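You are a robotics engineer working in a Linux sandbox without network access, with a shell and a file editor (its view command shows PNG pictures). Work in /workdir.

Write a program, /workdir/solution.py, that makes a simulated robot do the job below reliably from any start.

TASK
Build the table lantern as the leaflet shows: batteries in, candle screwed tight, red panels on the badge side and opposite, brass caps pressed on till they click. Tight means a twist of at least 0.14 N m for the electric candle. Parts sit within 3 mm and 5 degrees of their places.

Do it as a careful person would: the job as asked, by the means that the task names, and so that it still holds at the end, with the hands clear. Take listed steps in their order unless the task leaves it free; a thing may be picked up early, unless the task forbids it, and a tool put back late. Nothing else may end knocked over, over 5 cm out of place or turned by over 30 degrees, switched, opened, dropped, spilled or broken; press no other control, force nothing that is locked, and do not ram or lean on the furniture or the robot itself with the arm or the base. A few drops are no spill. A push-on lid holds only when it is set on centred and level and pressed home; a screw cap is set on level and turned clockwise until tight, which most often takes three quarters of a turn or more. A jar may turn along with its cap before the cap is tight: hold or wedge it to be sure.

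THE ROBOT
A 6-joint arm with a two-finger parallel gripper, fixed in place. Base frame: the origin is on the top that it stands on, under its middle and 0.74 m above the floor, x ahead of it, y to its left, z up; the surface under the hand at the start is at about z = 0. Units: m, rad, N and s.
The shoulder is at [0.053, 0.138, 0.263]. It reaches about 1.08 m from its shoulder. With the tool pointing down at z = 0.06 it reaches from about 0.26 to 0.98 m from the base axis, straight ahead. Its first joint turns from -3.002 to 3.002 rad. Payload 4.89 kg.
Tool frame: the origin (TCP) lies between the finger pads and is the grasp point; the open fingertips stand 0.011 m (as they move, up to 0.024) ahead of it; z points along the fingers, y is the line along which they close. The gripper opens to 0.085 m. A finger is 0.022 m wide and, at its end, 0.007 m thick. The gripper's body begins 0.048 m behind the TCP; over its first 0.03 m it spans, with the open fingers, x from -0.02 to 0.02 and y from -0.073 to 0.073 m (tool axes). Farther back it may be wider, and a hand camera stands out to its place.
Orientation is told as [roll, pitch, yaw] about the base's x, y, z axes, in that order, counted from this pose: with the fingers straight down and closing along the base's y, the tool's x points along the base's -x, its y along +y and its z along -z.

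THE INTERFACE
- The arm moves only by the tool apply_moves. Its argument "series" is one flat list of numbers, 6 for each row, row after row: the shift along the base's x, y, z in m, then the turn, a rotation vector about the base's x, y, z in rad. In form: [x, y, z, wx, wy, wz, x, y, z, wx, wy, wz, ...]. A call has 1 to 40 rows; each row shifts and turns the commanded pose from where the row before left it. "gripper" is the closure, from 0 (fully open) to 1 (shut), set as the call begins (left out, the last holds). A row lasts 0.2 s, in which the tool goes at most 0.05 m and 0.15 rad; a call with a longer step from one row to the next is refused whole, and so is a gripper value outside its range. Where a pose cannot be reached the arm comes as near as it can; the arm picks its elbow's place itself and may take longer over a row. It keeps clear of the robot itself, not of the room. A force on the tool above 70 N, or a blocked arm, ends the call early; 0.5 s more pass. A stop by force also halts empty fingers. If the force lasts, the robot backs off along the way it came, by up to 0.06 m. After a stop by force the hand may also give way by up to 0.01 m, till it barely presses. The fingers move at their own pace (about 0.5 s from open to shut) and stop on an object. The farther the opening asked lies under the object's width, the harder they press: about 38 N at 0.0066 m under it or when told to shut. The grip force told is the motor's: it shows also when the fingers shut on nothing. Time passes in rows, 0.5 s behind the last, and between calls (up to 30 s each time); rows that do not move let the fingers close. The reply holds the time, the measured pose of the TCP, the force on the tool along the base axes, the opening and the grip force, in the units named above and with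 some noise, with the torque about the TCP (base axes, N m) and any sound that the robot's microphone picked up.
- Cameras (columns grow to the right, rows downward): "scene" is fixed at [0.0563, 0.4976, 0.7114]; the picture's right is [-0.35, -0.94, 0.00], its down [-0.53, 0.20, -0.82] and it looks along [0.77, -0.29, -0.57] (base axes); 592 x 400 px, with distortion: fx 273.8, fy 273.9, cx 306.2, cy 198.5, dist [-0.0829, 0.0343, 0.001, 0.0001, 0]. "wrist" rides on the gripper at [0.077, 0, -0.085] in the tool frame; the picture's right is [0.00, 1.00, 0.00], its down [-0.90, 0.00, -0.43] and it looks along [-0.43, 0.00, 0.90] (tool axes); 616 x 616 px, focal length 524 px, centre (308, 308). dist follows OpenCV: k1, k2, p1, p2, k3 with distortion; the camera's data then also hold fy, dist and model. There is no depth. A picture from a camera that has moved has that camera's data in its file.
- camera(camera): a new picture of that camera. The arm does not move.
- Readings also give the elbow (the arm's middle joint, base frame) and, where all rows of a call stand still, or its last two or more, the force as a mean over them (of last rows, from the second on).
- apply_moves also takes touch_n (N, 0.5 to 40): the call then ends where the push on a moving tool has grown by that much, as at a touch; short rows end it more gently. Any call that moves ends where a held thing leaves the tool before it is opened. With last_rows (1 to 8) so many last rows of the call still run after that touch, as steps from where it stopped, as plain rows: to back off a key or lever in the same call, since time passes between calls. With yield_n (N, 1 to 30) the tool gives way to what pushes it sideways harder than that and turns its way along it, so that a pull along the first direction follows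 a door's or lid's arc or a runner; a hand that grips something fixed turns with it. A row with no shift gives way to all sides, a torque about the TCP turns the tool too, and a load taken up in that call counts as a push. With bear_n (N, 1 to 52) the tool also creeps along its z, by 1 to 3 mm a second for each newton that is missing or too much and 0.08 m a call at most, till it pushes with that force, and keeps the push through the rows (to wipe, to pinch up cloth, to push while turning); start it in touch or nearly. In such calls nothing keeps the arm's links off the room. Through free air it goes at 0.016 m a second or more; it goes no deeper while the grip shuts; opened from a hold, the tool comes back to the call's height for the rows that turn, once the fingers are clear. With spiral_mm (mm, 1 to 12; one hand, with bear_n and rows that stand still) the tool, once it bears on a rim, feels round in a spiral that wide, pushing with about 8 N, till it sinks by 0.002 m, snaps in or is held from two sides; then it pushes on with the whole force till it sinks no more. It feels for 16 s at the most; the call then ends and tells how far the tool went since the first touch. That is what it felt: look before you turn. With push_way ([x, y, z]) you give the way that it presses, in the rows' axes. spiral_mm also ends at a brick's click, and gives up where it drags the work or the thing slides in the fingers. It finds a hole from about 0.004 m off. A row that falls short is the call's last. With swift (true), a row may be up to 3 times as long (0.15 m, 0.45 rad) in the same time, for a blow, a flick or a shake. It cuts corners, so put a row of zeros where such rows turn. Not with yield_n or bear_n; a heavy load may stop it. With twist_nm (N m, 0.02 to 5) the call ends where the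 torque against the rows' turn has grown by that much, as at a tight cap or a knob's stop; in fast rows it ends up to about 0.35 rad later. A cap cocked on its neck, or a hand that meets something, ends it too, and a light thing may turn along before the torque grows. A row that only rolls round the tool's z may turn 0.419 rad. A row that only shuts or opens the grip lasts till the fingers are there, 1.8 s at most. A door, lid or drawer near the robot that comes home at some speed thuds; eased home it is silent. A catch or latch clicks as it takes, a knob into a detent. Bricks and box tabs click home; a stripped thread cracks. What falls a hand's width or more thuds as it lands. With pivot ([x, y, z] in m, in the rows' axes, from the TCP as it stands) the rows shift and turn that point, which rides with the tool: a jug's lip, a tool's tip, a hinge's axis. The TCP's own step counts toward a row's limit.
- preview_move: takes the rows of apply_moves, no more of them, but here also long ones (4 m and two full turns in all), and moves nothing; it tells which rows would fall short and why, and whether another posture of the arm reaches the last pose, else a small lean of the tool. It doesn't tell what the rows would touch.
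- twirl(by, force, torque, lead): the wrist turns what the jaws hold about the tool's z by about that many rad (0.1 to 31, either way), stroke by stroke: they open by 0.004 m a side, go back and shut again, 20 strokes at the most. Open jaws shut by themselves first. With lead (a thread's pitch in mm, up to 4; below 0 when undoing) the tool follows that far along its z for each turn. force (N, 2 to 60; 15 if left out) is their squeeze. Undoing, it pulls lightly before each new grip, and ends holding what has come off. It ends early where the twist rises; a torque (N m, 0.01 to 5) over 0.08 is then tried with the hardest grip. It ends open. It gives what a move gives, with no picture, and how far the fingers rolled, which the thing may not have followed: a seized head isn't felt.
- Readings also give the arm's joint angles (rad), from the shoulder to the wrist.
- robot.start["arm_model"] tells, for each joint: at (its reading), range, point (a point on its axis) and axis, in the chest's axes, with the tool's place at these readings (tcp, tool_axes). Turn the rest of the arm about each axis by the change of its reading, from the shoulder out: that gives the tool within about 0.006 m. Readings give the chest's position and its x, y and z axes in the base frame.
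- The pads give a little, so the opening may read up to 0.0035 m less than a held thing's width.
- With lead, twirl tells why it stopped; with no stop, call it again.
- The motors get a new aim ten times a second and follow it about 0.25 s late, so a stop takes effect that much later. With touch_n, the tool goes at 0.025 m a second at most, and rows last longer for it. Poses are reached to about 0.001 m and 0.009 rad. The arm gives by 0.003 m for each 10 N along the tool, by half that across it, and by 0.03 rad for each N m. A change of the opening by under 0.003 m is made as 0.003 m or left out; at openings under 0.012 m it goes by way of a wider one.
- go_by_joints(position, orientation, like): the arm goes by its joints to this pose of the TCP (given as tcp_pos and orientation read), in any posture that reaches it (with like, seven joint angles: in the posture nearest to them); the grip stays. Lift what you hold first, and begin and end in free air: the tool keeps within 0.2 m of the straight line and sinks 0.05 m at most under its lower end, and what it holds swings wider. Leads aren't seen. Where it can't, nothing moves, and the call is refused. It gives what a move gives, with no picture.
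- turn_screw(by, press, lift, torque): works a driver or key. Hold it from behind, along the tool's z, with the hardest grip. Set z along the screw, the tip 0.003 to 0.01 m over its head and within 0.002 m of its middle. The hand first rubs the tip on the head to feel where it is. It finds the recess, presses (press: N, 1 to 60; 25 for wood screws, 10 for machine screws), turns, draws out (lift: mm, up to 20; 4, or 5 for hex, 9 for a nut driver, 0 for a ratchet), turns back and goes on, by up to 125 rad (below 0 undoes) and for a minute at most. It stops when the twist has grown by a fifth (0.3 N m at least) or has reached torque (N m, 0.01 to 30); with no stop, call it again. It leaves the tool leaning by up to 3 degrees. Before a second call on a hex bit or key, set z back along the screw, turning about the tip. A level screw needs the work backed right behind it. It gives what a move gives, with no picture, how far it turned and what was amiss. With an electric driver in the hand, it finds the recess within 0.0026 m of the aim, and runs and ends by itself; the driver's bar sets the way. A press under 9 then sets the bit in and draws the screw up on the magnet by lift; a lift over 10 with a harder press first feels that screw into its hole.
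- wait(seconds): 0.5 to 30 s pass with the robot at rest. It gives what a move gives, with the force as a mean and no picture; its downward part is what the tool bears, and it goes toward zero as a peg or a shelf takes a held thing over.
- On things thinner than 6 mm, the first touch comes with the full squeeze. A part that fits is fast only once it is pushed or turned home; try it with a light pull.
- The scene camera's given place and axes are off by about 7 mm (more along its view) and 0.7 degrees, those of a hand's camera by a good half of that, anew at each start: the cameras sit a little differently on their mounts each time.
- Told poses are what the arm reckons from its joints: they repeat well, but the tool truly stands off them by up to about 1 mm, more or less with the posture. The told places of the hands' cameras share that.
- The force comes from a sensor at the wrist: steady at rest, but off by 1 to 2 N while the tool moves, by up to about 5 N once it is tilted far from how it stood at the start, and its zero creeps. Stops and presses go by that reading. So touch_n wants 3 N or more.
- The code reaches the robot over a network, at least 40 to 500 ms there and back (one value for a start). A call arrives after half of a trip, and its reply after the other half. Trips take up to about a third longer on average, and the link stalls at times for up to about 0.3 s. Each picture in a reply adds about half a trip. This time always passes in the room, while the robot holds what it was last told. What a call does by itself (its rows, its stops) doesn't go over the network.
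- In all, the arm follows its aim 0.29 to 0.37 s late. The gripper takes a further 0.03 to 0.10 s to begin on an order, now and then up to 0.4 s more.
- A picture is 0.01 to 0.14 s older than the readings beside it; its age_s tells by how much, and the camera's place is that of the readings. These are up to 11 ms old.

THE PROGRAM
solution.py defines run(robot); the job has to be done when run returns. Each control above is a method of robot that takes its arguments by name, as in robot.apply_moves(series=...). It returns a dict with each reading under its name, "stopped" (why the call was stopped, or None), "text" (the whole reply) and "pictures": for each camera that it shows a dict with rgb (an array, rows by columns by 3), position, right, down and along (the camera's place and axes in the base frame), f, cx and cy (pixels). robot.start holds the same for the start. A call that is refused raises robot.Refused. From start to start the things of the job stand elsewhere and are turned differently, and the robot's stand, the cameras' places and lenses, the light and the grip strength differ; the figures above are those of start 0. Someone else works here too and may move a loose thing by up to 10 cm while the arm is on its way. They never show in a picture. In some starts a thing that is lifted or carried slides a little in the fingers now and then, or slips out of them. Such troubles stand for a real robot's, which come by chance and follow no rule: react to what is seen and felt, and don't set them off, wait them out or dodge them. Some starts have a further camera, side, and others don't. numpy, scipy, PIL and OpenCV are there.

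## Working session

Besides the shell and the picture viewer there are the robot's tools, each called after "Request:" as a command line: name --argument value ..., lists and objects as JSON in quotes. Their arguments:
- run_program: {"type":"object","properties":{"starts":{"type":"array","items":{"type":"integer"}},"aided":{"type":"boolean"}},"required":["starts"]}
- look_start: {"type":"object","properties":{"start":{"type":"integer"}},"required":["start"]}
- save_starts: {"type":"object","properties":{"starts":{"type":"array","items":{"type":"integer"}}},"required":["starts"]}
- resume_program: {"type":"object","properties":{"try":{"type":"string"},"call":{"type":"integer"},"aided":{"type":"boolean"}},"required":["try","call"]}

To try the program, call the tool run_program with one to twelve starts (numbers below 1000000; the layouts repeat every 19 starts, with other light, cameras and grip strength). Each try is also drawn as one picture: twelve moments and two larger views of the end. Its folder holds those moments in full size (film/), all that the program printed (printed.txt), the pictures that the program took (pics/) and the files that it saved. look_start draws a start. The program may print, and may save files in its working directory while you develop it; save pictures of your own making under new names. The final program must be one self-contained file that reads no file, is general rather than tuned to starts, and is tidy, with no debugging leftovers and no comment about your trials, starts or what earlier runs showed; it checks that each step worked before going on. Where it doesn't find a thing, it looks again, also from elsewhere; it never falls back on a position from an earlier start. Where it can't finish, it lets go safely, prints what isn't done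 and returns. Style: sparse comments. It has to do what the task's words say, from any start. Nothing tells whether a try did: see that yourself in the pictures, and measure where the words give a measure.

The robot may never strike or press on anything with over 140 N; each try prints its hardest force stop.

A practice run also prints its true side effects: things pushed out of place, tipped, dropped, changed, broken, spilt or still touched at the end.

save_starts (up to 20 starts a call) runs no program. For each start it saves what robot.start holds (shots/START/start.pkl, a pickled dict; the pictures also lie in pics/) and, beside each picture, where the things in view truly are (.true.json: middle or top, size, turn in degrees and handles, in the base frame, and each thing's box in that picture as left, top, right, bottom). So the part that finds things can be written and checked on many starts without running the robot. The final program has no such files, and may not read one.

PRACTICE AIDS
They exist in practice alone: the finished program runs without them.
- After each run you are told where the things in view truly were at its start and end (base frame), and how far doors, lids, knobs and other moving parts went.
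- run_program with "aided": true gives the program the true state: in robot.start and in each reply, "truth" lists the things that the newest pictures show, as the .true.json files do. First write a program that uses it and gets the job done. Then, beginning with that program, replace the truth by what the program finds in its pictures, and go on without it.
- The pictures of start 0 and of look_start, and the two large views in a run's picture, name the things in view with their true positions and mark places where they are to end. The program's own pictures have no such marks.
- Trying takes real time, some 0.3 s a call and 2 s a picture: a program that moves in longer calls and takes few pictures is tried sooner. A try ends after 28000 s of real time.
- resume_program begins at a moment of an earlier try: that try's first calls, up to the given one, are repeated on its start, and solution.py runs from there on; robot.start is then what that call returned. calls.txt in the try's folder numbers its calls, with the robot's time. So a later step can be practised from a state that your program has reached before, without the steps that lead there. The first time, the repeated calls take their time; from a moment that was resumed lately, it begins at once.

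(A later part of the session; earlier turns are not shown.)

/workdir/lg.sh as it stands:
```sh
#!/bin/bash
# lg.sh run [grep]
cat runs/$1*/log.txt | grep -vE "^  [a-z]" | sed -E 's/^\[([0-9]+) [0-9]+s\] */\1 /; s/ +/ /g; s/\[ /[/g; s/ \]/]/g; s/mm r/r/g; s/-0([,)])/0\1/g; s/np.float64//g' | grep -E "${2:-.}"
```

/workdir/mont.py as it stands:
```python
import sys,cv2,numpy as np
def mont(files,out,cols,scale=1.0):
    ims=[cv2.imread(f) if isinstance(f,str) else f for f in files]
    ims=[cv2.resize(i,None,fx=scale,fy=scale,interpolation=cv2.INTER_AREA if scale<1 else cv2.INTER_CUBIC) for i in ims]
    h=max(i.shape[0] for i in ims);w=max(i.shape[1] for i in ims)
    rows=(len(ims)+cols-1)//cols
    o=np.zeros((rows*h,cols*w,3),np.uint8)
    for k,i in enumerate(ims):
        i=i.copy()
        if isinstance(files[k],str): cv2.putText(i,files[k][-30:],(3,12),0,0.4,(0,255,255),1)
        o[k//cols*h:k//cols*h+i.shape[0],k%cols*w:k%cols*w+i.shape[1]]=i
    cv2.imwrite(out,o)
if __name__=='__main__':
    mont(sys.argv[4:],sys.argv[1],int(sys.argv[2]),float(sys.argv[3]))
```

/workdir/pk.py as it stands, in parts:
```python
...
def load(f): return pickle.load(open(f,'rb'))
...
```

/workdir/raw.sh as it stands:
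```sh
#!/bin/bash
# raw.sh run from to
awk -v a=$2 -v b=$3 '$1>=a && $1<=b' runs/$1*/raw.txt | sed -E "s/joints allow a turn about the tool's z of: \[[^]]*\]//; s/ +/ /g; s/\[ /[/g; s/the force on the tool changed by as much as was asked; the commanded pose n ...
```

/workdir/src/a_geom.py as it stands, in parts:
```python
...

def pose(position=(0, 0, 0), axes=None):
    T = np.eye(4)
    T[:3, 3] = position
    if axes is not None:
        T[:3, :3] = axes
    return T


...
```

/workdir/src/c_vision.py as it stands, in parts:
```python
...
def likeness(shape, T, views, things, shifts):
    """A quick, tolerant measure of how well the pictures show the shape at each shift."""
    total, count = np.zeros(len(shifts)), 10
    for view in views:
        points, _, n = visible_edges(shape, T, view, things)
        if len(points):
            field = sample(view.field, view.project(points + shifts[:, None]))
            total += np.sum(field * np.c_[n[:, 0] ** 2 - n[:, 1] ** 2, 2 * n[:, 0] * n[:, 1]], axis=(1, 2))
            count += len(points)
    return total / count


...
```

Request:
run_program --starts '[47,48,49,50,51,52,53,54,55,56,57]' --aided true

```text
start 47: the program ran to its end; ended at 676 s after 192 calls; force stops 0; side effects: none; picture: runs/026_start47/film.png
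truly, at the start (base frame, m): lantern base middle [0.664, -0.369, 0.048], turned -115.0 degrees; lantern battery middle [0.821, -0.441, 0.045], turned -14.0 degrees; lantern battery middle [0.8, 0.044, 0.045], turned -24.0 degrees; grooved post middle [0.54, -0.148, 0.122], turned 90.0 degrees; grooved post middle [0.54, -0.092, 0.122], turned 180.0 degrees; grooved post middle [0.54, -0.038, 0.122], turned 90.0 degrees; grooved post middle [0.54, 0.017, 0.122], turned 0.0 degrees; red paper panel middle [0.58, -0.665, 0.08], turned 180.0 degrees; lattice strip middle [0.745, -0.663, 0.043], turned 180.0 degrees; blue paper panel middle [0.58, -0.61, 0.08], turned -180.0 degrees; lattice strip middle [0.745, -0.608, 0.043], turned 180.0 degrees; red paper panel middle [0.58, -0.555, 0.08], turned 180.0 degrees; lattice strip middle [0.745, -0.553, 0.043], turned 180.0 degrees; blue paper panel middle [0.58, -0.495, 0.08], turned -180.0 degrees; lattice strip middle [0.745, -0.498, 0.043], turned 180.0 degrees; lantern top frame middle [0.673, 0.035, 0.045], turned 81.0 degrees
truly, at the end (base frame, m): lantern base middle [0.687, -0.315, 0.048], turned -115.0 degrees; lantern battery middle [0.821, -0.441, 0.045], turned -14.0 degrees; lantern battery middle [0.8, 0.044, 0.045], turned -24.0 degrees; grooved post middle [0.54, -0.148, 0.122], turned 90.0 degrees; grooved post middle [0.54, -0.092, 0.122], turned 180.0 degrees; grooved post middle [0.54, -0.038, 0.122], turned 90.0 degrees; grooved post middle [0.54, 0.017, 0.122], turned 0.0 degrees; red paper panel middle [0.58, -0.665, 0.08], turned 180.0 degrees; lattice strip middle [0.745, -0.663, 0.043], turned 180.0 degrees; blue paper panel middle [0.58, -0.61, 0.08], turned -180.0 degrees; lattice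 strip middle [0.745, -0.608, 0.043], turned 180.0 degrees; red paper panel middle [0.58, -0.555, 0.08], turned 180.0 degrees; lattice strip middle [0.745, -0.553, 0.043], turned 180.0 degrees; blue paper panel middle [0.58, -0.495, 0.08], turned -180.0 degrees; lattice strip middle [0.745, -0.498, 0.043], turned 180.0 degrees; lantern top frame middle [0.673, 0.035, 0.045], turned 81.0 degrees
setback: stopped in row 20: the arm was blocked (forearm on something outside); the commanded pose is now the measured one
setback: the lantern does not show where it was
setback: the badge or a rack is not to be seen
setback: no free way for the arm
setback: no free way for the arm
setback: no free way for the arm
setback: no free way for the arm

start 48: the program ran to its end; ended at 1287 s after 491 calls; force stops 0; side effects: none; picture: runs/026_start48/film.png
truly, at the start (base frame, m): lantern base middle [0.615, -0.355, 0.048], turned 99.0 degrees; lantern battery middle [0.544, -0.231, 0.045], turned -88.0 degrees; lantern battery middle [0.789, -0.389, 0.045], turned 154.0 degrees; grooved post middle [0.54, -0.148, 0.122], turned 90.0 degrees; grooved post middle [0.54, -0.092, 0.122], turned 180.0 degrees; grooved post middle [0.54, -0.038, 0.122], turned 90.0 degrees; grooved post middle [0.54, 0.017, 0.122], turned 0.0 degrees; red paper panel middle [0.58, -0.665, 0.08], turned -180.0 degrees; lattice strip middle [0.745, -0.663, 0.043], turned -180.0 degrees; blue paper panel middle [0.58, -0.61, 0.08], turned -180.0 degrees; lattice strip middle [0.745, -0.608, 0.043], turned -180.0 degrees; red paper panel middle [0.58, -0.555, 0.08], turned -180.0 degrees; lattice strip middle [0.745, -0.553, 0.043], turned -180.0 degrees; blue paper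 panel middle [0.58, -0.495, 0.08], turned -180.0 degrees; lattice strip middle [0.745, -0.498, 0.043], turned -180.0 degrees; lantern top frame middle [0.691, 0.142, 0.045], turned -116.0 degrees
truly, at the end (base frame, m): lantern base middle [0.615, -0.355, 0.048], turned 99.0 degrees; grooved post middle [0.681, -0.403, 0.131], turned 99.0 degrees; grooved post middle [0.663, -0.288, 0.131], turned -172.0 degrees; grooved post middle [0.566, -0.421, 0.131], turned 9.0 degrees; grooved post middle [0.548, -0.307, 0.131], turned -82.0 degrees; red paper panel middle [0.672, -0.346, 0.111], turned 99.0 degrees; lattice strip middle [0.557, -0.365, 0.186], turned 99.0 degrees; blue paper panel middle [0.624, -0.412, 0.111], turned 9.0 degrees; lattice strip middle [0.672, -0.346, 0.186], turned 99.0 degrees; red paper panel middle [0.557, -0.364, 0.111], turned -81.0 degrees; lattice strip middle [0.624, -0.412, 0.186], turned 9.0 degrees; blue paper panel middle [0.606, -0.297, 0.111], turned -171.0 degrees; lattice strip middle [0.606, -0.297, 0.186], turned -170.0 degrees; lantern top frame middle [0.614, -0.354, 0.23], turned -81.0 degrees; electric candle middle [0.615, -0.355, 0.103], turned -116.0 degrees; corner cap middle [0.566, -0.421, 0.228], turned -141.0 degrees
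setback: the fingers missed the frame
setback: the fingers missed the frame
setback: the fingers missed the frame
setback: the fingers missed the frame
setback: the fingers missed the frame
the lantern is built

start 49: the program did not end by itself; ended at 72 s after 35 calls; force stops 0; side effects: none; picture: runs/026_start49/film.png
truly, at the start (base frame, m): lantern base middle [0.668, -0.306, 0.048], turned -162.0 degrees; lantern battery middle [0.81, -0.438, 0.045], turned 70.0 degrees; lantern battery middle [0.753, -0.154, 0.045], turned -74.0 degrees; grooved post middle [0.59, -0.148, 0.122], turned 90.0 degrees; grooved post middle [0.59, -0.092, 0.122], turned 180.0 degrees; grooved post middle [0.59, -0.038, 0.122], turned 90.0 degrees; grooved post middle [0.59, 0.017, 0.122], turned 0.0 degrees; red paper panel middle [0.63, -0.665, 0.08], turned 180.0 degrees; lattice strip middle [0.795, -0.663, 0.043], turned 180.0 degrees; blue paper panel middle [0.63, -0.61, 0.08], turned -180.0 degrees; lattice strip middle [0.795, -0.608, 0.043], turned 180.0 degrees; red paper panel middle [0.63, -0.555, 0.08], turned 180.0 degrees; lattice strip middle [0.795, -0.553, 0.043], turned 180.0 degrees; blue paper panel middle [0.63, -0.495, 0.08], turned -180.0 degrees; lattice strip middle [0.795, -0.498, 0.043], turned 180.0 degrees; lantern top frame middle [0.815, -0.006, 0.045], turned 78.0 degrees
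truly, at the end (base frame, m): lantern base middle [0.668, -0.306, 0.048], turned -162.0 degrees; lantern battery middle [0.81, -0.438, 0.045], turned 70.0 degrees; grooved post middle [0.59, -0.148, 0.122], turned 90.0 degrees; grooved post middle [0.59, -0.092, 0.122], turned 180.0 degrees; grooved post middle [0.59, -0.038, 0.122], turned 90.0 degrees; grooved post middle [0.59, 0.017, 0.122], turned 0.0 degrees; red paper panel middle [0.63, -0.665, 0.08], turned 180.0 degrees; lattice strip middle [0.795, -0.663, 0.043], turned 180.0 degrees; blue paper panel middle [0.63, -0.61, 0.08], turned -180.0 degrees; lattice strip middle [0.795, -0.608, 0.043], turned 180.0 degrees; red paper panel middle [0.63, -0.555, 0.08], turned 180.0 degrees; lattice strip middle [0.795, -0.553, 0.043], turned 180.0 degrees; blue paper panel middle [0.63, -0.495, 0.08], turned -180.0 degrees; lattice strip middle [0.795, -0.498, 0.043], turned 180.0 degrees; lantern top frame middle [0.815, -0.006, 0.045], turned 78.0 degrees; electric candle middle [0.846, -0.251, 0.044], turned 24.0 degrees

start 50: the program ran to its end; ended at 420 s after 169 calls; force stops 2, the hardest at 492 N; side effects: none; picture: runs/026_start50/film.png
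truly, at the start (base frame, m): lantern base middle [0.721, -0.385, 0.048], turned 85.0 degrees; lantern battery middle [0.665, -0.246, 0.045], turned 69.0 degrees; lantern battery middle [0.653, -0.173, 0.045], turned -110.0 degrees; grooved post middle [0.54, -0.148, 0.122], turned 90.0 degrees; grooved post middle [0.54, -0.092, 0.122], turned 180.0 degrees; grooved post middle [0.54, -0.038, 0.122], turned 90.0 degrees; grooved post middle [0.54, 0.017, 0.122], turned 0.0 degrees; red paper panel middle [0.58, -0.665, 0.08], turned 180.0 degrees; lattice strip middle [0.745, -0.663, 0.043], turned 180.0 degrees; blue paper panel middle [0.58, -0.61, 0.08], turned -180.0 degrees; lattice strip middle [0.745, -0.608, 0.043], turned 180.0 degrees; red paper panel middle [0.58, -0.555, 0.08], turned 180.0 degrees; lattice strip middle [0.745, -0.553, 0.043], turned 180.0 degrees; blue paper panel middle [0.58, -0.495, 0.08], turned -180.0 degrees; lattice strip middle [0.745, -0.498, 0.043], turned 180.0 degrees; lantern top frame middle [0.707, 0.007, 0.045], turned -61.0 degrees
truly, at the end (base frame, m): lantern base middle [0.825, -0.739, 0.053], turned 27.0 degrees; lantern battery middle [0.821, -0.745, 0.086], turned 99.0 degrees; lantern battery middle [0.835, -0.737, 0.085], turned 72.0 degrees; grooved post middle [0.54, -0.148, 0.122], turned 90.0 degrees; grooved post middle [0.541, -0.093, 0.122], turned -180.0 degrees; grooved post middle [0.541, -0.038, 0.122], turned 90.0 degrees; grooved post middle [0.54, 0.018, 0.122], turned -1.0 degrees; red paper panel middle [0.58, -0.665, 0.08], turned 180.0 degrees; lattice strip middle [0.741, -0.659, 0.047], turned 179.0 degrees; blue paper panel middle [0.58, -0.61, 0.08], turned -180.0 degrees; lattice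 strip middle [0.745, -0.627, 0.037], turned 179.0 degrees; red paper panel middle [0.58, -0.555, 0.08], turned 180.0 degrees; lattice strip middle [0.757, -0.563, 0.037], turned -175.0 degrees; blue paper panel middle [0.58, -0.495, 0.08], turned -180.0 degrees; lattice strip middle [0.732, -0.513, 0.037], turned -174.0 degrees; lantern top frame middle [0.707, 0.007, 0.045], turned -61.0 degrees
setback: stopped in row 8: the held thing left the tool; the commanded pose is now the measured one
setback: the cap slipped out of the fingers
setback: the lantern does not show where it was
setback: the candle is not on its socket
setback: no place to look from
setback: no free way for the arm
setback: no free way for the arm
setback: no free way for the arm

start 51: the program ran to its end; ended at 868 s after 311 calls; force stops 0; side effects: none; picture: runs/026_start51/film.png
truly, at the start (base frame, m): lantern base middle [0.606, -0.343, 0.048], turned -36.0 degrees; lantern battery middle [0.75, -0.351, 0.045], turned -146.0 degrees; lantern battery middle [0.746, -0.162, 0.045], turned 178.0 degrees; grooved post middle [0.54, -0.148, 0.122], turned 90.0 degrees; grooved post middle [0.54, -0.092, 0.122], turned 180.0 degrees; grooved post middle [0.54, -0.038, 0.122], turned 90.0 degrees; grooved post middle [0.54, 0.017, 0.122], turned 0.0 degrees; red paper panel middle [0.58, -0.665, 0.08], turned 180.0 degrees; lattice strip middle [0.745, -0.663, 0.043], turned 180.0 degrees; blue paper panel middle [0.58, -0.61, 0.08], turned -180.0 degrees; lattice strip middle [0.745, -0.608, 0.043], turned 180.0 degrees; red paper panel middle [0.58, -0.555, 0.08], turned 180.0 degrees; lattice strip middle [0.745, -0.553, 0.043], turned 180.0 degrees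; blue paper panel middle [0.58, -0.495, 0.08], turned -180.0 degrees; lattice strip middle [0.745, -0.498, 0.043], turned 180.0 degrees; lantern top frame middle [0.694, 0.042, 0.045], turned 92.0 degrees
truly, at the end (base frame, m): lantern base middle [0.606, -0.343, 0.048], turned -37.0 degrees; lantern battery middle [0.599, -0.338, 0.08], turned 142.0 degrees; grooved post middle [0.618, -0.424, 0.131], turned 53.0 degrees; grooved post middle [0.687, -0.33, 0.131], turned 143.0 degrees; grooved post middle [0.594, -0.261, 0.131], turned -126.0 degrees; grooved post middle [0.344, -0.013, 0.029], turned -55.0 degrees; red paper panel middle [0.58, -0.665, 0.08], turned 180.0 degrees; lattice strip middle [0.745, -0.663, 0.043], turned 180.0 degrees; blue paper panel middle [0.58, -0.61, 0.08], turned -180.0 degrees; lattice strip middle [0.745, -0.608, 0.043], turned 180.0 degrees; red paper panel middle [0.58, -0.555, 0.08], turned 180.0 degrees; lattice strip middle [0.745, -0.553, 0.043], turned 180.0 degrees; blue paper panel middle [0.58, -0.495, 0.08], turned -180.0 degrees; lattice strip middle [0.745, -0.498, 0.043], turned 180.0 degrees; lantern top frame middle [0.694, 0.042, 0.045], turned 92.0 degrees; electric candle middle [0.606, -0.343, 0.103], turned -24.0 degrees
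setback: the post is not home
setback: a post is not to be found
setback: stopped in row 1: the held thing left the tool; the commanded pose is now the measured one
setback: the sides of a post are not to be seen
setback: the sides of a post are not to be seen
setback: the sides of a post are not to be seen
setback: the sides of a post are not to be seen

start 52: the program ran to its end; ended at 1286 s after 480 calls; force stops 0; side effects: none; picture: runs/026_start52/film.png
truly, at the start (base frame, m): lantern base middle [0.741, -0.263, 0.048], turned -72.0 degrees; lantern battery middle [0.675, 0.121, 0.045], turned 56.0 degrees; lantern battery middle [0.699, -0.139, 0.045], turned 109.0 degrees; grooved post middle [0.59, -0.148, 0.122], turned 90.0 degrees; grooved post middle [0.59, -0.092, 0.122], turned 180.0 degrees; grooved post middle [0.59, -0.038, 0.122], turned 90.0 degrees; grooved post middle [0.59, 0.017, 0.122], turned 0.0 degrees; red paper panel middle [0.63, -0.665, 0.08], turned 180.0 degrees; lattice strip middle [0.795, -0.663, 0.043], turned 180.0 degrees; blue paper panel middle [0.63, -0.61, 0.08], turned -180.0 degrees; lattice strip middle [0.795, -0.608, 0.043], turned 180.0 degrees; red paper panel middle [0.63, -0.555, 0.08], turned 180.0 degrees; lattice strip middle [0.795, -0.553, 0.043], turned 180.0 degrees; blue paper panel middle [0.63, -0.495, 0.08], turned -180.0 degrees; lattice strip middle [0.795, -0.498, 0.043], turned 180.0 degrees; lantern top frame middle [0.81, 0.013, 0.045], turned 92.0 degrees
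truly, at the end (base frame, m): lantern base middle [0.74, -0.262, 0.048], turned -72.0 degrees; lantern battery middle [0.737, -0.255, 0.08], turned 164.0 degrees; lantern battery middle [0.742, -0.271, 0.081], turned 6.0 degrees; grooved post middle [0.812, -0.3, 0.131], turned 108.0 degrees; grooved post middle [0.777, -0.19, 0.131], turned -162.0 degrees; grooved post middle [0.702, -0.335, 0.131], turned 18.0 degrees; grooved post middle [0.667, -0.225, 0.131], turned -72.0 degrees; red paper panel middle [0.795, -0.245, 0.111], turned 108.0 degrees; lattice strip middle [0.685, -0.28, 0.186], turned -72.0 degrees; blue paper panel middle [0.757, -0.317, 0.111], turned 18.0 degrees; lattice strip middle [0.795, -0.245, 0.186], turned 107.0 degrees; red paper panel middle [0.685, -0.28, 0.111], turned -72.0 degrees; lattice strip middle [0.757, -0.318, 0.186], turned 18.0 degrees; blue paper panel middle [0.722, -0.208, 0.111], turned -162.0 degrees; lattice strip middle [0.722, -0.207, 0.186], turned -162.0 degrees; lantern top frame middle [0.74, -0.263, 0.23], turned -72.0 degrees
setback: the cap has to be taken anew
setback: the cap has to be taken anew
setback: the cap has to be taken anew
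the lantern is built

start 53: the program ran to its end; ended at 492 s after 218 calls; force stops 0; side effects: an post0 is still touched; picture: runs/026_start53/film.png
truly, at the start (base frame, m): lantern base middle [0.67, -0.324, 0.048], turned 72.0 degrees; lantern battery middle [0.546, -0.188, 0.045], turned 18.0 degrees; lantern battery middle [0.87, -0.393, 0.045], turned 156.0 degrees; grooved post middle [0.59, -0.148, 0.122], turned 90.0 degrees; grooved post middle [0.59, -0.092, 0.122], turned 180.0 degrees; grooved post middle [0.59, -0.038, 0.122], turned 90.0 degrees; grooved post middle [0.59, 0.017, 0.122], turned 0.0 degrees; red paper panel middle [0.63, -0.665, 0.08], turned 180.0 degrees; lattice strip middle [0.795, -0.663, 0.043], turned 180.0 degrees; blue paper panel middle [0.63, -0.61, 0.08], turned -180.0 degrees; lattice strip middle [0.795, -0.608, 0.043], turned 180.0 degrees; red paper panel middle [0.63, -0.555, 0.08], turned 180.0 degrees; lattice strip middle [0.795, -0.553, 0.043], turned 180.0 degrees; blue paper panel middle [0.63, -0.495, 0.08], turned -180.0 degrees; lattice strip middle [0.795, -0.498, 0.043], turned 180.0 degrees; lantern top frame middle [0.758, 0.012, 0.045], turned -136.0 degrees
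truly, at the end (base frame, m): lantern base middle [0.67, -0.323, 0.048], turned 72.0 degrees; grooved post middle [0.707, -0.394, 0.168], turned 62.0 degrees; grooved post middle [0.59, -0.092, 0.122], turned 180.0 degrees; red paper panel middle [0.63, -0.665, 0.08], turned 180.0 degrees; lattice strip middle [0.795, -0.663, 0.043], turned 180.0 degrees; blue paper panel middle [0.63, -0.61, 0.08], turned -180.0 degrees; lattice strip middle [0.795, -0.608, 0.043], turned 180.0 degrees; red paper panel middle [0.63, -0.555, 0.08], turned 180.0 degrees; lattice strip middle [0.795, -0.553, 0.043], turned 180.0 degrees; blue paper panel middle [0.63, -0.495, 0.08], turned -180.0 degrees; lattice strip middle [0.795, -0.498, 0.043], turned 180.0 degrees; lantern top frame middle [0.758, 0.012, 0.045], turned -136.0 degrees; electric candle middle [0.67, -0.323, 0.103], turned -112.0 degrees; lantern leaflet middle [0.38, -0.326, 0.153], turned 80.0 degrees
setback: the post is not home
setback: the post is not home
setback: the post is not home
setback: the post is not home
setback: the post is not home
setback: the post is not home
setback: the post is not home

start 54: the simulator could not run this start; take another

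start 55: the simulator could not run this start; take another

start 56: the program ran to its end; ended at 1539 s after 593 calls; force stops 0; side effects: none; picture: runs/026_start56/film.png
truly, at the start (base frame, m): lantern base middle [0.678, -0.339, 0.048], turned 89.0 degrees; lantern battery middle [0.533, -0.09, 0.045], turned 171.0 degrees; lantern battery middle [0.784, -0.379, 0.045], turned -147.0 degrees; grooved post middle [0.59, -0.148, 0.122], turned 90.0 degrees; grooved post middle [0.59, -0.092, 0.122], turned 180.0 degrees; grooved post middle [0.59, -0.038, 0.122], turned 90.0 degrees; grooved post middle [0.59, 0.017, 0.122], turned 0.0 degrees; red paper panel middle [0.63, -0.665, 0.08], turned 180.0 degrees; lattice strip middle [0.795, -0.663, 0.043], turned 180.0 degrees; blue paper panel middle [0.63, -0.61, 0.08], turned -180.0 degrees; lattice strip middle [0.795, -0.608, 0.043], turned 180.0 degrees; red paper panel middle [0.63, -0.555, 0.08], turned 180.0 degrees; lattice strip middle [0.795, -0.553, 0.043], turned 180.0 degrees; blue paper panel middle [0.63, -0.495, 0.08], turned -180.0 degrees; lattice strip middle [0.795, -0.498, 0.043], turned 180.0 degrees; lantern top frame middle [0.711, 0.058, 0.045], turned 103.0 degrees
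truly, at the end (base frame, m): lantern base middle [0.677, -0.339, 0.048], turned 89.0 degrees; grooved post middle [0.735, -0.398, 0.131], turned 89.0 degrees; grooved post middle [0.736, -0.282, 0.131], turned 179.0 degrees; grooved post middle [0.619, -0.397, 0.131], turned -1.0 degrees; grooved post middle [0.62, -0.281, 0.131], turned -91.0 degrees; red paper panel middle [0.62, -0.339, 0.111], turned 89.0 degrees; lattice strip middle [0.677, -0.397, 0.186], turned 179.0 degrees; blue paper panel middle [0.677, -0.397, 0.111], turned -1.0 degrees; lattice strip middle [0.678, -0.281, 0.186], turned 180.0 degrees; red paper panel middle [0.736, -0.34, 0.111], turned 89.0 degrees; lattice strip middle [0.62, -0.339, 0.186], turned -90.0 degrees; blue paper panel middle [0.679, -0.282, 0.111], turned 179.0 degrees; lattice strip middle [0.736, -0.34, 0.186], turned 89.0 degrees; lantern top frame middle [0.677, -0.34, 0.23], turned 89.0 degrees; electric candle middle [0.677, -0.339, 0.103], turned -111.0 degrees; corner cap middle [0.62, -0.281, 0.228], turned -135.0 degrees
setback: the cap is not where it was
setback: the cap is not home
setback: the cap is not home
setback: the cap is not home
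setback: the cap is not home
setback: the fingers missed the cap
the lantern is built

start 57: the simulator could not run this start; take another
```

```bash
cd /workdir && for d in runs/026*; do echo == $d; ./lg.sh ${d#runs/} "SETB|TRUE|SLID |END|Error" | cut -c1-150 | head -14; grep -c leant $d/raw.txt; done
```

```text
== runs/026_start47
29 SETBACK stopped in row 20: the arm was blocked (forearm on something outside); the commanded pose is now the measured one
62 SETBACK the lantern does not show where it was
111 SETBACK the badge or a rack is not to be seen
189 SETBACK no free way for the arm
190 SETBACK no free way for the arm
191 SETBACK no free way for the arm
192 SETBACK no free way for the arm
192 END 676 264
2
== runs/026_start48
321 SETBACK the fingers missed the frame
330 SETBACK the fingers missed the frame
339 SETBACK the fingers missed the frame
348 SETBACK the fingers missed the frame
357 SETBACK the fingers missed the frame
491 END 1.29e+03 192
3
== runs/026_start49
0
== runs/026_start50
75 SETBACK stopped in row 8: the held thing left the tool; the commanded pose is now the measured one
75 SETBACK the cap slipped out of the fingers
144 SETBACK the lantern does not show where it was
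165 SETBACK the candle is not on its socket
166 SETBACK no place to look from
167 SETBACK no free way for the arm
168 SETBACK no free way for the arm
169 SETBACK no free way for the arm
169 END 420 166
3
== runs/026_start51
143 TRUE [-0.1 -0.1 -11.6] tilt 0
143 SLID d(0.1,0.1,11.9)r(1,-10,0) 0.74 86
184 TRUE [-0.3 -1.5 -2.4] tilt 0
193 SETBACK the post is not home
223 SETBACK a post is not to be found
229 SETBACK stopped in row 1: the held thing left the tool; the commanded pose is now the measured one
263 SETBACK the sides of a post are not to be seen
279 SETBACK the sides of a post are not to be seen
295 SETBACK the sides of a post are not to be seen
311 SETBACK the sides of a post are not to be seen
311 END 867 187
0
== runs/026_start52
389 SETBACK the cap has to be taken anew
399 SETBACK the cap has to be taken anew
409 SETBACK the cap has to be taken anew
480 END 1.29e+03 201
0
== runs/026_start53
163 SETBACK the post is not home
172 SETBACK the post is not home
182 SETBACK the post is not home
191 SETBACK the post is not home
200 SETBACK the post is not home
209 SETBACK the post is not home
218 SETBACK the post is not home
218 END 492 181
0
== runs/026_start54
0
== runs/026_start55
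0
== runs/026_start56
66 SETBACK the cap is not where it was
436 SETBACK the cap is not home
453 SETBACK the cap is not home
470 SETBACK the cap is not home
487 SETBACK the cap is not home
511 SETBACK the fingers missed the cap
593 END 1.54e+03 219
0
== runs/026_start57
1
```

```bash
cd /workdir; free -g | head -2; ./lg.sh 026_start50 | awk '$1>=128' | cut -c1-170; ./raw.sh 026_start50 136 166 | cut -c1-260
```

```text
               total        used        free      shared  buff/cache   available
Mem:               3           0           3           0           0           3
133 lantern d(-0.1,-0.1,0.2)r(0,0,0) 0.73 387
134 PRESS battery 0 -0.000461
134 pressed True -0.000461
135 TAKE candle (563.2,-442.0,43.7) yaw 91.4 tilt 90.0 0.506 [-0.78 0.71 1.9 2.88 1.82 0.73]
138 confirm d(0.0,0.1,1.4)r(2,0,0) 0.615 131
140 gripped 0.048 d(-0.7,-0.4,0.0)r(0,1,0) [-1.1 -0.1 0.9] 32.4
141 PUT 2 [-0.38 1.06 1.26 2.25 2.77 -1.49]
144 hold d(0.6,0.0,0.2)r(1,-9,4) 0.525 127
144 lantern d(0.0,0.0,0.0)r(0,0,0) 0 0
144 SETBACK the lantern does not show where it was
146 find lantern (719.7,-371.2,19.7) yaw 81.4 tilt 0.0 0.765 316
148 find lantern (719.5,-371.5,19.7) yaw 81.4 tilt 0.0 0.771 486
148 PUT 2 [-0.39 1.1 1.41 3.07 2.71 -2.18]
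151 hold d(-0.1,-0.0,-0.2)r(0,-2,1) 0.553 127
151 lantern d(0.0,0.0,0.0)r(0,0,0) 0 0
153 hold d(0.1,0.1,0.0)r(0,1,0) 0.547 127
153 lantern d(0.0,0.0,0.0)r(0,0,0) 0 0
155 hold d(-0.0,-0.0,0.0)r(0,0,0) 0.553 127
155 lantern d(0.0,0.0,0.0)r(0,0,0) 0 0
157 lower d(-2.6,-4.7,15.0)r(11,-32,7) [-1. 0.1 5.7]
158 spiral d(1.3,-0.9,1.1)r(1,-39,6) [-1. -0.5 0.8]
163 lantern d(0.1,-0.8,-0.1)r(0,0,-3) 0.614 185
165 SETBACK the candle is not on its socket
166 SETBACK no place to look from
167 SETBACK no free way for the arm
168 SETBACK no free way for the arm
169 SETBACK no free way for the arm
169 END 420 166
136 2 [0. 0. 0. ] {'gripper': 0.24705882352941178} t 324.9 [720.8 -363. 153.9] [0.002,0.002,-3.119] F [-0.5,-0.1,0.3] M [0.02,-0.07,-0.02] w 0.0643 0.0| mean force: [-0.4,-0.13,0.25] 
137 19 [-159.47 -8.75 -42.69 -386.83 277.53 1536.62] {} t 329.8 [560.5 -372.3 112. ] [0.0,-0.372,-1.55] F [-0.5,-0.2,0.7] M [0.06,-0.07,0.04] w 0.0643 0.1| 
139 16 [0.63 -22.13 -60.97 0.09 0. 2.01] {'touch_n': 6} t 335.0 [561.7 -394.9 51. ] [0.0,-0.372,-1.55] F [-1.0,-0.2,0.6] M [0.05,-0.13,0.09] w 0.0643 0.0| 
140 2 [0. 0. 0. ] {'gripper': 1.0} t 337.2 [561.6 -394.7 50.9] [0.0,-0.37,-1.544] F [-1.1,-0.1,0.9] M [0.03,-0.13,0.07] w 0.048 32.4| mean force: [-1.02,-0.17,0.86] 
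141 6 [0. 0. 30. ] {} t 339.4 [561.4 -394.6 81.2] [0.0,-0.372,-1.545] F [-1.0,-0.1,0.1] M [0.04,-0.14,0.05] w 0.048 33.0| 
142 39 [160.55 29.22 96.07 -715.37 521.7 2772.85] {} t 348.4 [720.5 -368.9 178. ] [0.016,1.155,1.164] F [-1.3,0.0,-0.3] M [0.0,-0.08,0.17] w 0.048 32.8| out of reach,approached as far as the arm can: row 38 (row 38: the arm would meet the robot's body; short b
143 11 [2.07 4.14 -51.29 -44.45 12.59 10.21] {'touch_n': 6} t 349.9 [721. -368.4 169.9] [0.023,1.163,1.171] F [-1.0,0.4,-0.8] M [-0.11,-0.04,0.18] w 0.048 32.8| out of reach,approached as far as the arm can: row 3 (row 3: the arm would meet the robot's body; s
145 16 [-77.58 -50.8 250.89 900.86 -794.27 -584.68] {} t 355.9 [643. -419.6 421. ] [0.009,-0.035,0.539] F [-0.6,-0.1,-0.2] M [0.03,-0.09,0.01] w 0.048 32.8| mean force: [-0.46,0.38,0.07] 
147 18 [75.71 135. -42.55 -1.11 53.18 -2098.47] {} t 361.4 [718.6 -284.2 378.6] [0.0,-0.003,-1.558] F [-0.7,-0.2,0.3] M [0.03,-0.12,0.01] w 0.0475 33.0| 
149 36 [2. -79.57 -201.99 -1202.78 117.45 3019.19] {} t 370.8 [726.2 -369.8 176.9] [0.024,1.167,1.452] F [-1.7,-0.3,-0.4] M [0.02,-0.09,0.25] w 0.0475 32.6| out of reach,approached as far as the arm can: row 35 (row 35: the arm would meet the robot's body; sho
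150 11 [-5.53 5.87 -50.8 -42.97 0.81 -8.54] {'touch_n': 6} t 372.2 [725.5 -369.3 171.6] [0.035,1.175,1.463] F [-1.3,-0.3,-0.5] M [-0.01,-0.06,0.22] w 0.0475 32.9| out of reach,approached as far as the arm can: row 2 (row 2: the arm would meet the robot's body;
152 1 [-0.05 -0.23 0.03 -2.33 0.91 0.01] {'touch_n': 6} t 373.8 [725.6 -369.2 171.7] [0.035,1.175,1.463] F [-1.2,0.2,-0.4] M [-0.02,-0.06,0.21] w 0.0475 32.8| 
154 1 [0.09 0.04 -0.06 0.61 -0.1 -0.02] {'touch_n': 6} t 375.6 [725.6 -369.2 171.7] [0.035,1.175,1.463] F [-1.4,-0.1,-0.3] M [0.0,-0.07,0.23] w 0.0475 32.5| 
156 40 [-0. 0.01 8.34 -0.03 -0.3 -0. ] {'touch_n': 10} t 385.1 [725.4 -369.2 145.1] [0.035,1.175,1.463] F [-1.4,-0.2,-0.4] M [-0.03,-0.08,0.21] w 0.0475 32.5| 
157 13 [0. 0. -25.32 ] {'touch_n': 10} t 389.0 [725.2 -368.9 122.3] [0.039,1.179,1.464] F [-1.0,0.1,5.7] M [-0.05,0.03,0.18] w 0.0475 32.5| 
158 2 [0. 0. 0. ] {'bear_n': 8,'spiral_mm': 3,'push_way': [0.0,0.0,-1.0]} t 397.1 [721.6 -364.7 108.4] [0.014,1.173,1.44] F [-1.0,-0.5,0.8] M [0.07,-0.04,0.15] w 0.0475 33.0 stopped in row 2: it sank and bears again,or is held from two sides; the commanded pos
159 2 [0. 0. 0. ] {'gripper': 0.3411764705882353} t 398.7 [721.6 -364.7 108.4] [0.014,1.173,1.44] F [-1.2,-0.4,0.6] M [0.09,-0.09,0.16] w 0.0564 0.2| mean force: [-1.15,-0.35,0.52] 
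160 4 [6.71 45.61 19.37 ] {} t 400.0 [723.2 -351.5 114.3] [0.016,1.173,1.442] F [-1.2,-0.7,-0.1] M [0.0,-0.08,0.17] w 0.0569 0.1| out of reach,approached as far as the arm can: row 2 (row 2: the arm would meet the robot's body; short by 0.017 m and 0.0 rad) 
161 2 [0. 0. 0. ] {'gripper': 0.24705882352941178} t 401.6 [724.1 -352.9 112.7] [0.0,1.179,1.423] F [4.5,-4.3,-6.2] M [-0.48,-0.28,-0.1] w 0.0641 0.1| mean force: [2.35,-4.23,-2.33] 
162 17 [-3.83 -20.6 69.58 1227.28 272.57 537.34] {} t 403.3 [724.1 -353.3 129.5] [0.002,1.177,1.424] F [5.0,-4.5,-6.6] M [-0.5,-0.34,-0.17] w 0.0641 0.1| out of reach,approached as far as the arm can: row 1 (row 1: the arm would meet the robot's body; short by
164 40 [-3.81 -18.2 21.46 1171.51 270.82 661.82] {'touch_n': 6} t 405.0 [727.7 -362.9 129.6] [0.049,1.162,1.442] F [4.2,-18.5,-9.8] M [-0.29,-0.64,0.48] w 0.0624 0.0 stopped in row 2: the arm was blocked; the commanded pose is now the measured one | stops so f
165 18 [-7.41 -8.6 54.54 1164.79 236.57 675.36] {} t 405.9 [737. -401.6 124.6] [0.098,1.12,1.385] F [-3.2,-26.9,2.3] M [1.43,-0.29,1.04] w 0.0624 0.2 stopped in row 1: the force on the tool passed its limit at 175 N (the readings are from after the stop); the 
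166 8 [0. 0. 40. ] {'touch_n': 20} t 410.3 [823.9 -414.3 86.7] [-0.89,1.201,0.356] F [259.9,-258.6,138.9] M [14.63,6.21,-11.43] w 0.0559 10.1 stopped in row 1: the force on the tool passed its limit at 492 N (the readings are from after the stop); the commande
```

```bash
cd /workdir && for s in 49 54 55 57; do echo == $s; ls runs/026_start$s | wc -l; tail -n 2 runs/026_start$s/log.txt | cut -c1-200; tail -n 3 runs/026_start$s/printed.txt; done
```

```text
== 49
23
[33 106s]   lantern d(-0.1,0.1,-0.1)mm r(0,0,-0) 0.827 165
[35 114s] felt base (667.9,-305.8,20.0) yaw 17.8 tilt 0.0 [ 0.26 -5.21  5.55] [-2.65  0.08  3.97]
== 54
20
[33 718s]   lantern d(-0.1,0.2,0.1)mm r(0,0,0) 0.863 178
[35 913s] felt base (716.7,-311.4,19.8) yaw 25.7 tilt 0.1 [ 2.18 -1.53 -4.35] [ 5.74 -5.02  7.61]
== 55
15
[17 42s] early leaflet ['(876.4,-26.2,0.0) yaw 90.1 tilt 0.0']
== 57
20
[33 885s]   lantern d(0.2,0.1,-0.1)mm r(0,0,-0) 0.852 169
[35 912s] felt base (537.7,70.8,0.1) yaw 44.9 tilt 0.1 [-2.14 -2.55 -7.71] [-5.05  1.47  2.7 ]
```

```bash
cd /workdir && for n in 142 143 162 164 165; do grep "^$n " runs/026_start50/raw.txt | sed 's/.*|//' | cut -c1-600; done; grep -c "out of reach" runs/02[456]*/raw.txt | grep -v ":0"; grep -h "leant" runs/026*/raw.txt | sed -E 's/^([0-9]+).* t [0-9.]+ (\[[^]]*\]).*\|/\1 \2/' | cut -c1-250
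```

```text
 out of reach, approached as far as the arm can: row 38 (row 38: the arm would meet the robot's body; short by 0.004 m and 0.035 rad) joints allow a turn about the tool's z of: [2.094, 0.0]
 out of reach, approached as far as the arm can: row 3 (row 3: the arm would meet the robot's body; short by 0.005 m and 0.0 rad) joints allow a turn about the tool's z of: [2.094, 0.0]
 out of reach, approached as far as the arm can: row 1 (row 1: the arm would meet the robot's body; short by 0.015 m and 0.0 rad) joints allow a turn about the tool's z of: [0.175, -0.873]
 joints allow a turn about the tool's z of: [0.175, -0.873] stops so far: 1 stopped in row 2: the arm was blocked; the commanded pose is now the measured one
 joints allow a turn about the tool's z of: [2.618, -1.047] stops so far: 2, the hardest at 175 N stopped in row 1: the force on the tool passed its limit at 175 N (the readings are from after the stop); the commanded pose is now the measured one
runs/025_start42/raw.txt:2
runs/026_start50/raw.txt:7
29 [ 589.6 -294.   186.3] joints allow a turn about the tool's z of: [2.618, -3.316] the forearm leant on something, up to 75 N hardest press of base, trunk or arm so far: 73 N stops so far: 1 stopped in row 20: the arm was blocked (forearm on someth
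30 [ 589.6 -293.6  420. ] joints allow a turn about the tool's z of: [2.618, -3.316] the forearm leant on something, up to 4 N hardest press of base, trunk or arm so far: 73 N stops so far: 1
29 [ 542.2 -277.6  195.3] joints allow a turn about the tool's z of: [2.094, -3.84] the forearm leant on something, up to 57 N hardest press of base, trunk or arm so far: 57 N
31 [ 540.6 -277.   192.9] mean force: [0.76, 0.44, 2.89] joints allow a turn about the tool's z of: [2.094, -3.84] the forearm leant on something, up to 61 N hardest press of base, trunk or arm so far: 57 N
32 [ 575.2 -325.6  124.9] joints allow a turn about the tool's z of: [3.84, -2.269] the forearm leant on something, up to 52 N hardest press of base, trunk or arm so far: 57 N
166 [ 823.9 -414.3   86.7] joints allow a turn about the tool's z of: [2.443, -1.222] the forearm leant on something, up to 182 N hardest press of base, trunk or arm so far: 137 N stops so far: 3, the hardest at 492 N stopped in row 1: the force on t
167 [ 823.6 -522.2  206.9] joints allow a turn about the tool's z of: [0.0, 0.0] the upper arm leant on something, up to 471 N hardest press of base, trunk or arm so far: 451 N stops so far: 4, the hardest at 492 N stopped in row 1: the arm was block
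168 [ 823.5 -523.5  242.7] joints allow a turn about the tool's z of: [0.0, 0.0] the upper arm leant on something, up to 336 N hardest press of base, trunk or arm so far: 451 N stops so far: 4, the hardest at 492 N
2 [ 442.4 -116.7  419.6] joints allow a turn about the tool's z of: [3.316, -2.793] the upper arm leant on something, up to 9 N
```

View /workdir/runs/026_start50/film.png

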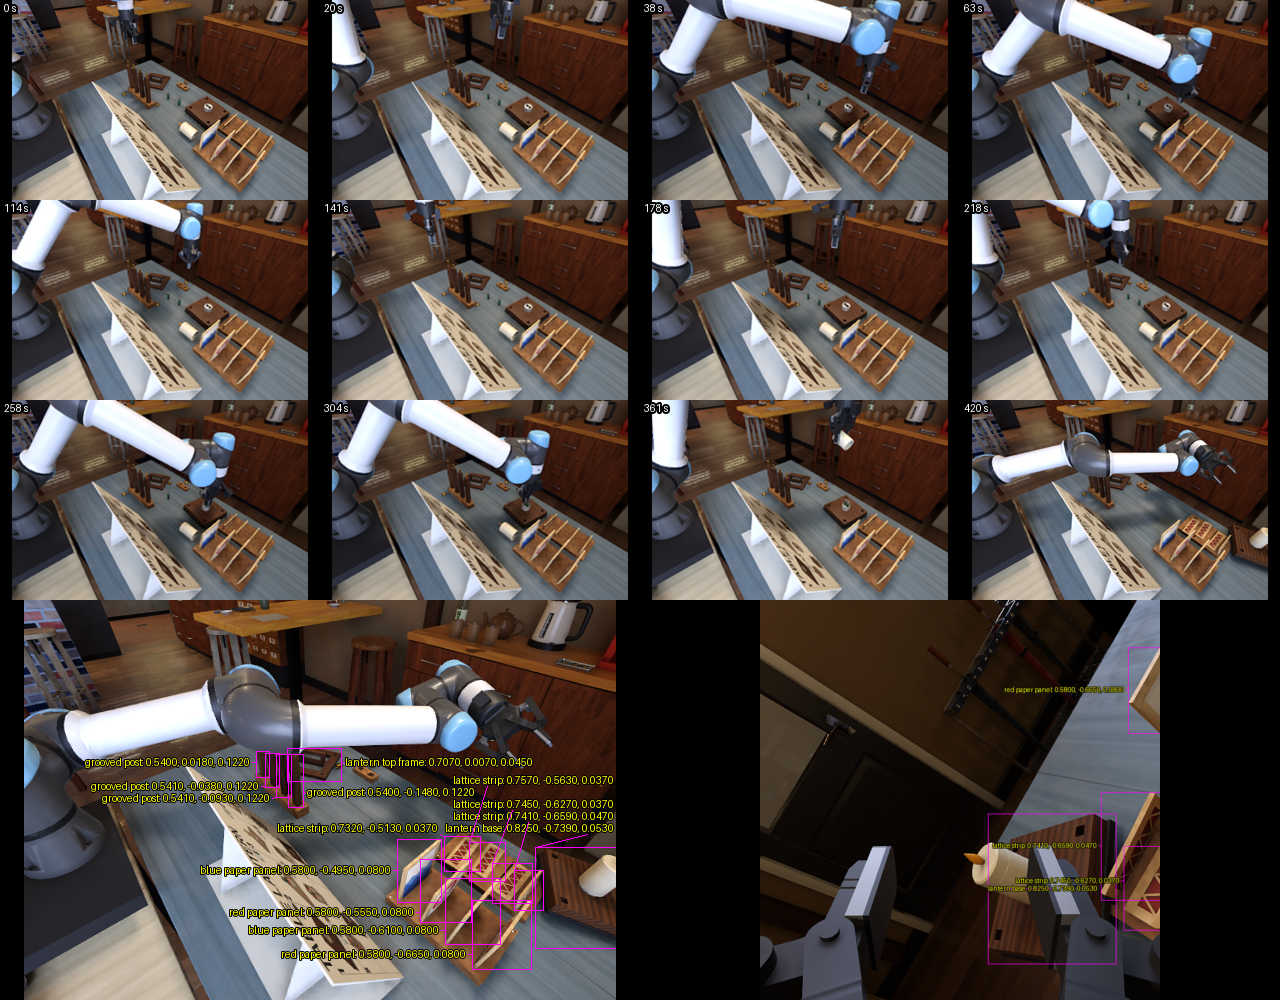

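```bash
cd /workdir && for s in 47 48 50 51 52 53 56 57; do echo == $s; grep -E "leaflet" runs/026_start$s/log.txt | cut -c1-120 | head -5; python3 - <<EOF
import pickle,glob
for f in sorted(glob.glob('runs/026_start$s/v0*.pkl'))[:10]:
    t=pickle.load(open(f,'rb'))['truth']; t=t['things'] if isinstance(t,dict) else t
    l=[x for x in t if 'leaflet' in x['name']]
    if l: print('  truth',l[0]['centre'],l[0]['yaw']); break
EOF
done; ls shots; grep "out of reach" runs/025_start42/raw.txt | cut -c1-400
```

```text
== 47
[17 35s] early leaflet ['(879.5,-21.8,0.0) yaw 90.3 tilt 0.0']
  leaflet (460.0,-163.0,19.9) yaw 96.4 tilt 0.0
  leaflet (460.0,-162.9,20.0) yaw 96.4 tilt 0.0
[188 1866s] SLIDE leaflet (460.0,-162.9,20.0) yaw 96.4 tilt 0.0 (479.8,-160.7,20.0) yaw 89.0 tilt 0.0
[189 1874s] SLIDE leaflet (460.0,-162.9,20.0) yaw 96.4 tilt 0.0 (479.8,-160.7,20.0) yaw 89.0 tilt 0.0
== 48
[17 29s] early leaflet ['(880.9,-96.5,0.0) yaw 89.9 tilt 0.0']
  leaflet (428.7,-347.7,20.0) yaw 78.3 tilt 0.0
== 50
[17 36s] early leaflet ['(877.7,-26.0,0.0) yaw 90.2 tilt 0.0']
  leaflet (445.9,-383.4,19.7) yaw 86.4 tilt 0.0
== 51
[17 39s] early leaflet ['(879.6,-22.3,0.0) yaw 90.1 tilt 0.0']
  leaflet (476.5,-439.7,20.3) yaw 88.8 tilt 0.0
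== 52
[17 28s] early leaflet []
  leaflet (484.6,-328.2,20.1) yaw 96.7 tilt 0.0
[314 2313s] SLIDE leaflet (484.6,-328.2,20.1) yaw 96.7 tilt 0.0 (462.4,-481.8,20.1) yaw 111.6 tilt 0.0
[335 2405s] SLIDE leaflet (460.5,-481.9,20.1) yaw 111.6 tilt 0.0 (484.6,-328.2,20.1) yaw 96.7 tilt 0.0
== 53
[17 37s] early leaflet []
  leaflet (475.1,-340.9,19.2) yaw 80.5 tilt 0.0
== 56
[17 28s] early leaflet ['(469.7,-256.2,0.0) yaw 87.1 tilt 0.0']
  leaflet (476.4,-260.0,19.2) yaw 86.2 tilt 0.0
[126 1594s] SLIDE leaflet (476.4,-260.0,19.2) yaw 86.2 tilt 0.0 (456.4,-258.7,19.2) yaw 93.6 tilt 0.0
[313 2317s] SLIDE leaflet (455.6,-258.3,19.2) yaw 93.3 tilt 0.0 (420.8,-350.5,19.2) yaw 100.7 tilt 0.0
[359 2501s] SLIDE leaflet (418.3,-348.9,19.2) yaw 100.9 tilt 0.0 (476.4,-260.0,19.2) yaw 86.2 tilt 0.0
== 57
[17 35s] early leaflet ['(436.8,258.4,0.0) yaw 55.4 tilt 0.0']
0
1
10
11
12
13
14
15
16
17
18
19
2
3
4
5
6
7
8
9
104 apply 27 [  153.51  -143.43    91.84 -1655.39   867.17  1051.71] {} t 242.1 [ 824.6 -338.2  240.5] [-0.093, 1.14, 1.379] F [-0.1, -0.3, 0.2] M [0.13, -0.01, 0.02] w 0.0476 29.8 None | out of reach, approached as far as the arm can: row 23 (row 23: the arm would meet the robot's body; short by 0.007 m and 0.07 rad) joints allow a turn about the tool's z of: [0.0, 0.0]
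105 apply 22 [   3.08    3.96 -109.12  -50.45   44.3     4.05] {'touch_n': 6} t 243.5 [ 824.8 -338.6  231.4] [-0.08, 1.145, 1.391] F [-0.8, -0.8, 0.8] M [0.25, -0.06, 0.15] w 0.0476 30.0 None | out of reach, approached as far as the arm can: row 3 (row 3: the arm would meet the robot's body; short by 0.005 m and 0.0 rad) joints allow a turn about the tool's z of: [0.0, 0.0]
```

```bash
cd /workdir && python3 - <<'EOF'
import cv2,json,glob,pickle
from mont import mont
ims=[]
for s in range(20):
    im=cv2.imread(f'shots/{s}/pics/000_scene.png'); t=[x for x in json.load(open(f'shots/{s}/pics/000_scene.true.json'))['things'] if 'leaflet' in x['name']]
    p=pickle.load(open(f'shots/{s}/start.pkl','rb'))['pictures']; q=p['scene']
    print(s,im.shape[:2],list(p),[round(x,2) for x in q['position']],q.get('model'),[(x['centre'][:2],x['yaw']) for x in t])
    im=cv2.resize(im,(330,220)); cv2.putText(im,str(s),(4,16),0,.6,(0,255,255),2); ims.append(im)
print({k:v for k,v in q.items() if k!='rgb'})
mont(ims,'v/a.png',5,1)
EOF
```

```text
0 (400, 592) ['scene', 'wrist'] [np.float64(0.06), np.float64(0.5), np.float64(0.71)] radial []
1 (400, 592) ['scene', 'wrist', 'side'] [np.float64(0.23), np.float64(-0.5), np.float64(0.57)] radial []
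2 (400, 592) ['scene', 'wrist', 'side'] [np.float64(0.4), np.float64(-0.5), np.float64(0.73)] radial []
3 (400, 592) ['scene', 'wrist', 'side'] [np.float64(0.23), np.float64(-0.5), np.float64(0.57)] radial []
4 (400, 592) ['scene', 'wrist', 'side'] [np.float64(0.23), np.float64(-0.65), np.float64(0.73)] radial []
5 (400, 592) ['scene', 'wrist', 'side'] [np.float64(0.4), np.float64(-0.5), np.float64(0.73)] radial []
6 (400, 592) ['scene', 'wrist', 'side'] [np.float64(0.4), np.float64(0.64), np.float64(0.73)] radial []
7 (400, 592) ['scene', 'wrist', 'side'] [np.float64(0.22), np.float64(0.64), np.float64(0.73)] radial []
8 (400, 592) ['scene', 'wrist', 'side'] [np.float64(0.4), np.float64(0.49), np.float64(0.73)] radial []
9 (400, 592) ['scene', 'wrist'] [np.float64(0.22), np.float64(-0.5), np.float64(0.73)] radial []
10 (400, 592) ['scene', 'wrist', 'side'] [np.float64(0.22), np.float64(-0.65), np.float64(0.73)] radial []
11 (400, 592) ['scene', 'wrist', 'side'] [np.float64(0.4), np.float64(-0.5), np.float64(0.57)] radial []
12 (400, 592) ['scene', 'wrist', 'side'] [np.float64(0.23), np.float64(-0.5), np.float64(0.57)] radial []
13 (400, 592) ['scene', 'wrist', 'side'] [np.float64(0.22), np.float64(-0.5), np.float64(0.73)] radial []
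14 (400, 592) ['scene', 'wrist', 'side'] [np.float64(0.4), np.float64(-0.65), np.float64(0.73)] radial []
15 (400, 592) ['scene', 'wrist', 'side'] [np.float64(0.4), np.float64(-0.65), np.float64(0.57)] radial []
16 (400, 592) ['scene', 'wrist'] [np.float64(0.4), np.float64(-0.5), np.float64(0.73)] radial []
17 (400, 592) ['scene', 'wrist', 'side'] [np.float64(0.06), np.float64(-0.5), np.float64(0.57)] radial []
18 (400, 592) ['scene', 'wrist'] [np.float64(0.4), np.float64(0.49), np.float64(0.73)] radial []
19 (400, 592) ['scene', 'wrist', 'side'] [np.float64(0.4), np.float64(-0.49), np.float64(0.71)] radial []
{'position': array([ 0.4004, -0.4944,  0.7101]), 'right': array([ 0.9976, -0.0692,  0.    ]), 'down': array([-0.0503, -0.7249, -0.687 ]), 'along': array([ 0.0475,  0.6854, -0.7267]), 'f': 303.2, 'cx': 306.2, 'cy': 198.5, 'fy': 303.2, 'dist': array([-0.0829,  0.0343,  0.001 ,  0.0001,  0.    ]), 'model': 'radial', 'age_s': 0.021}
```

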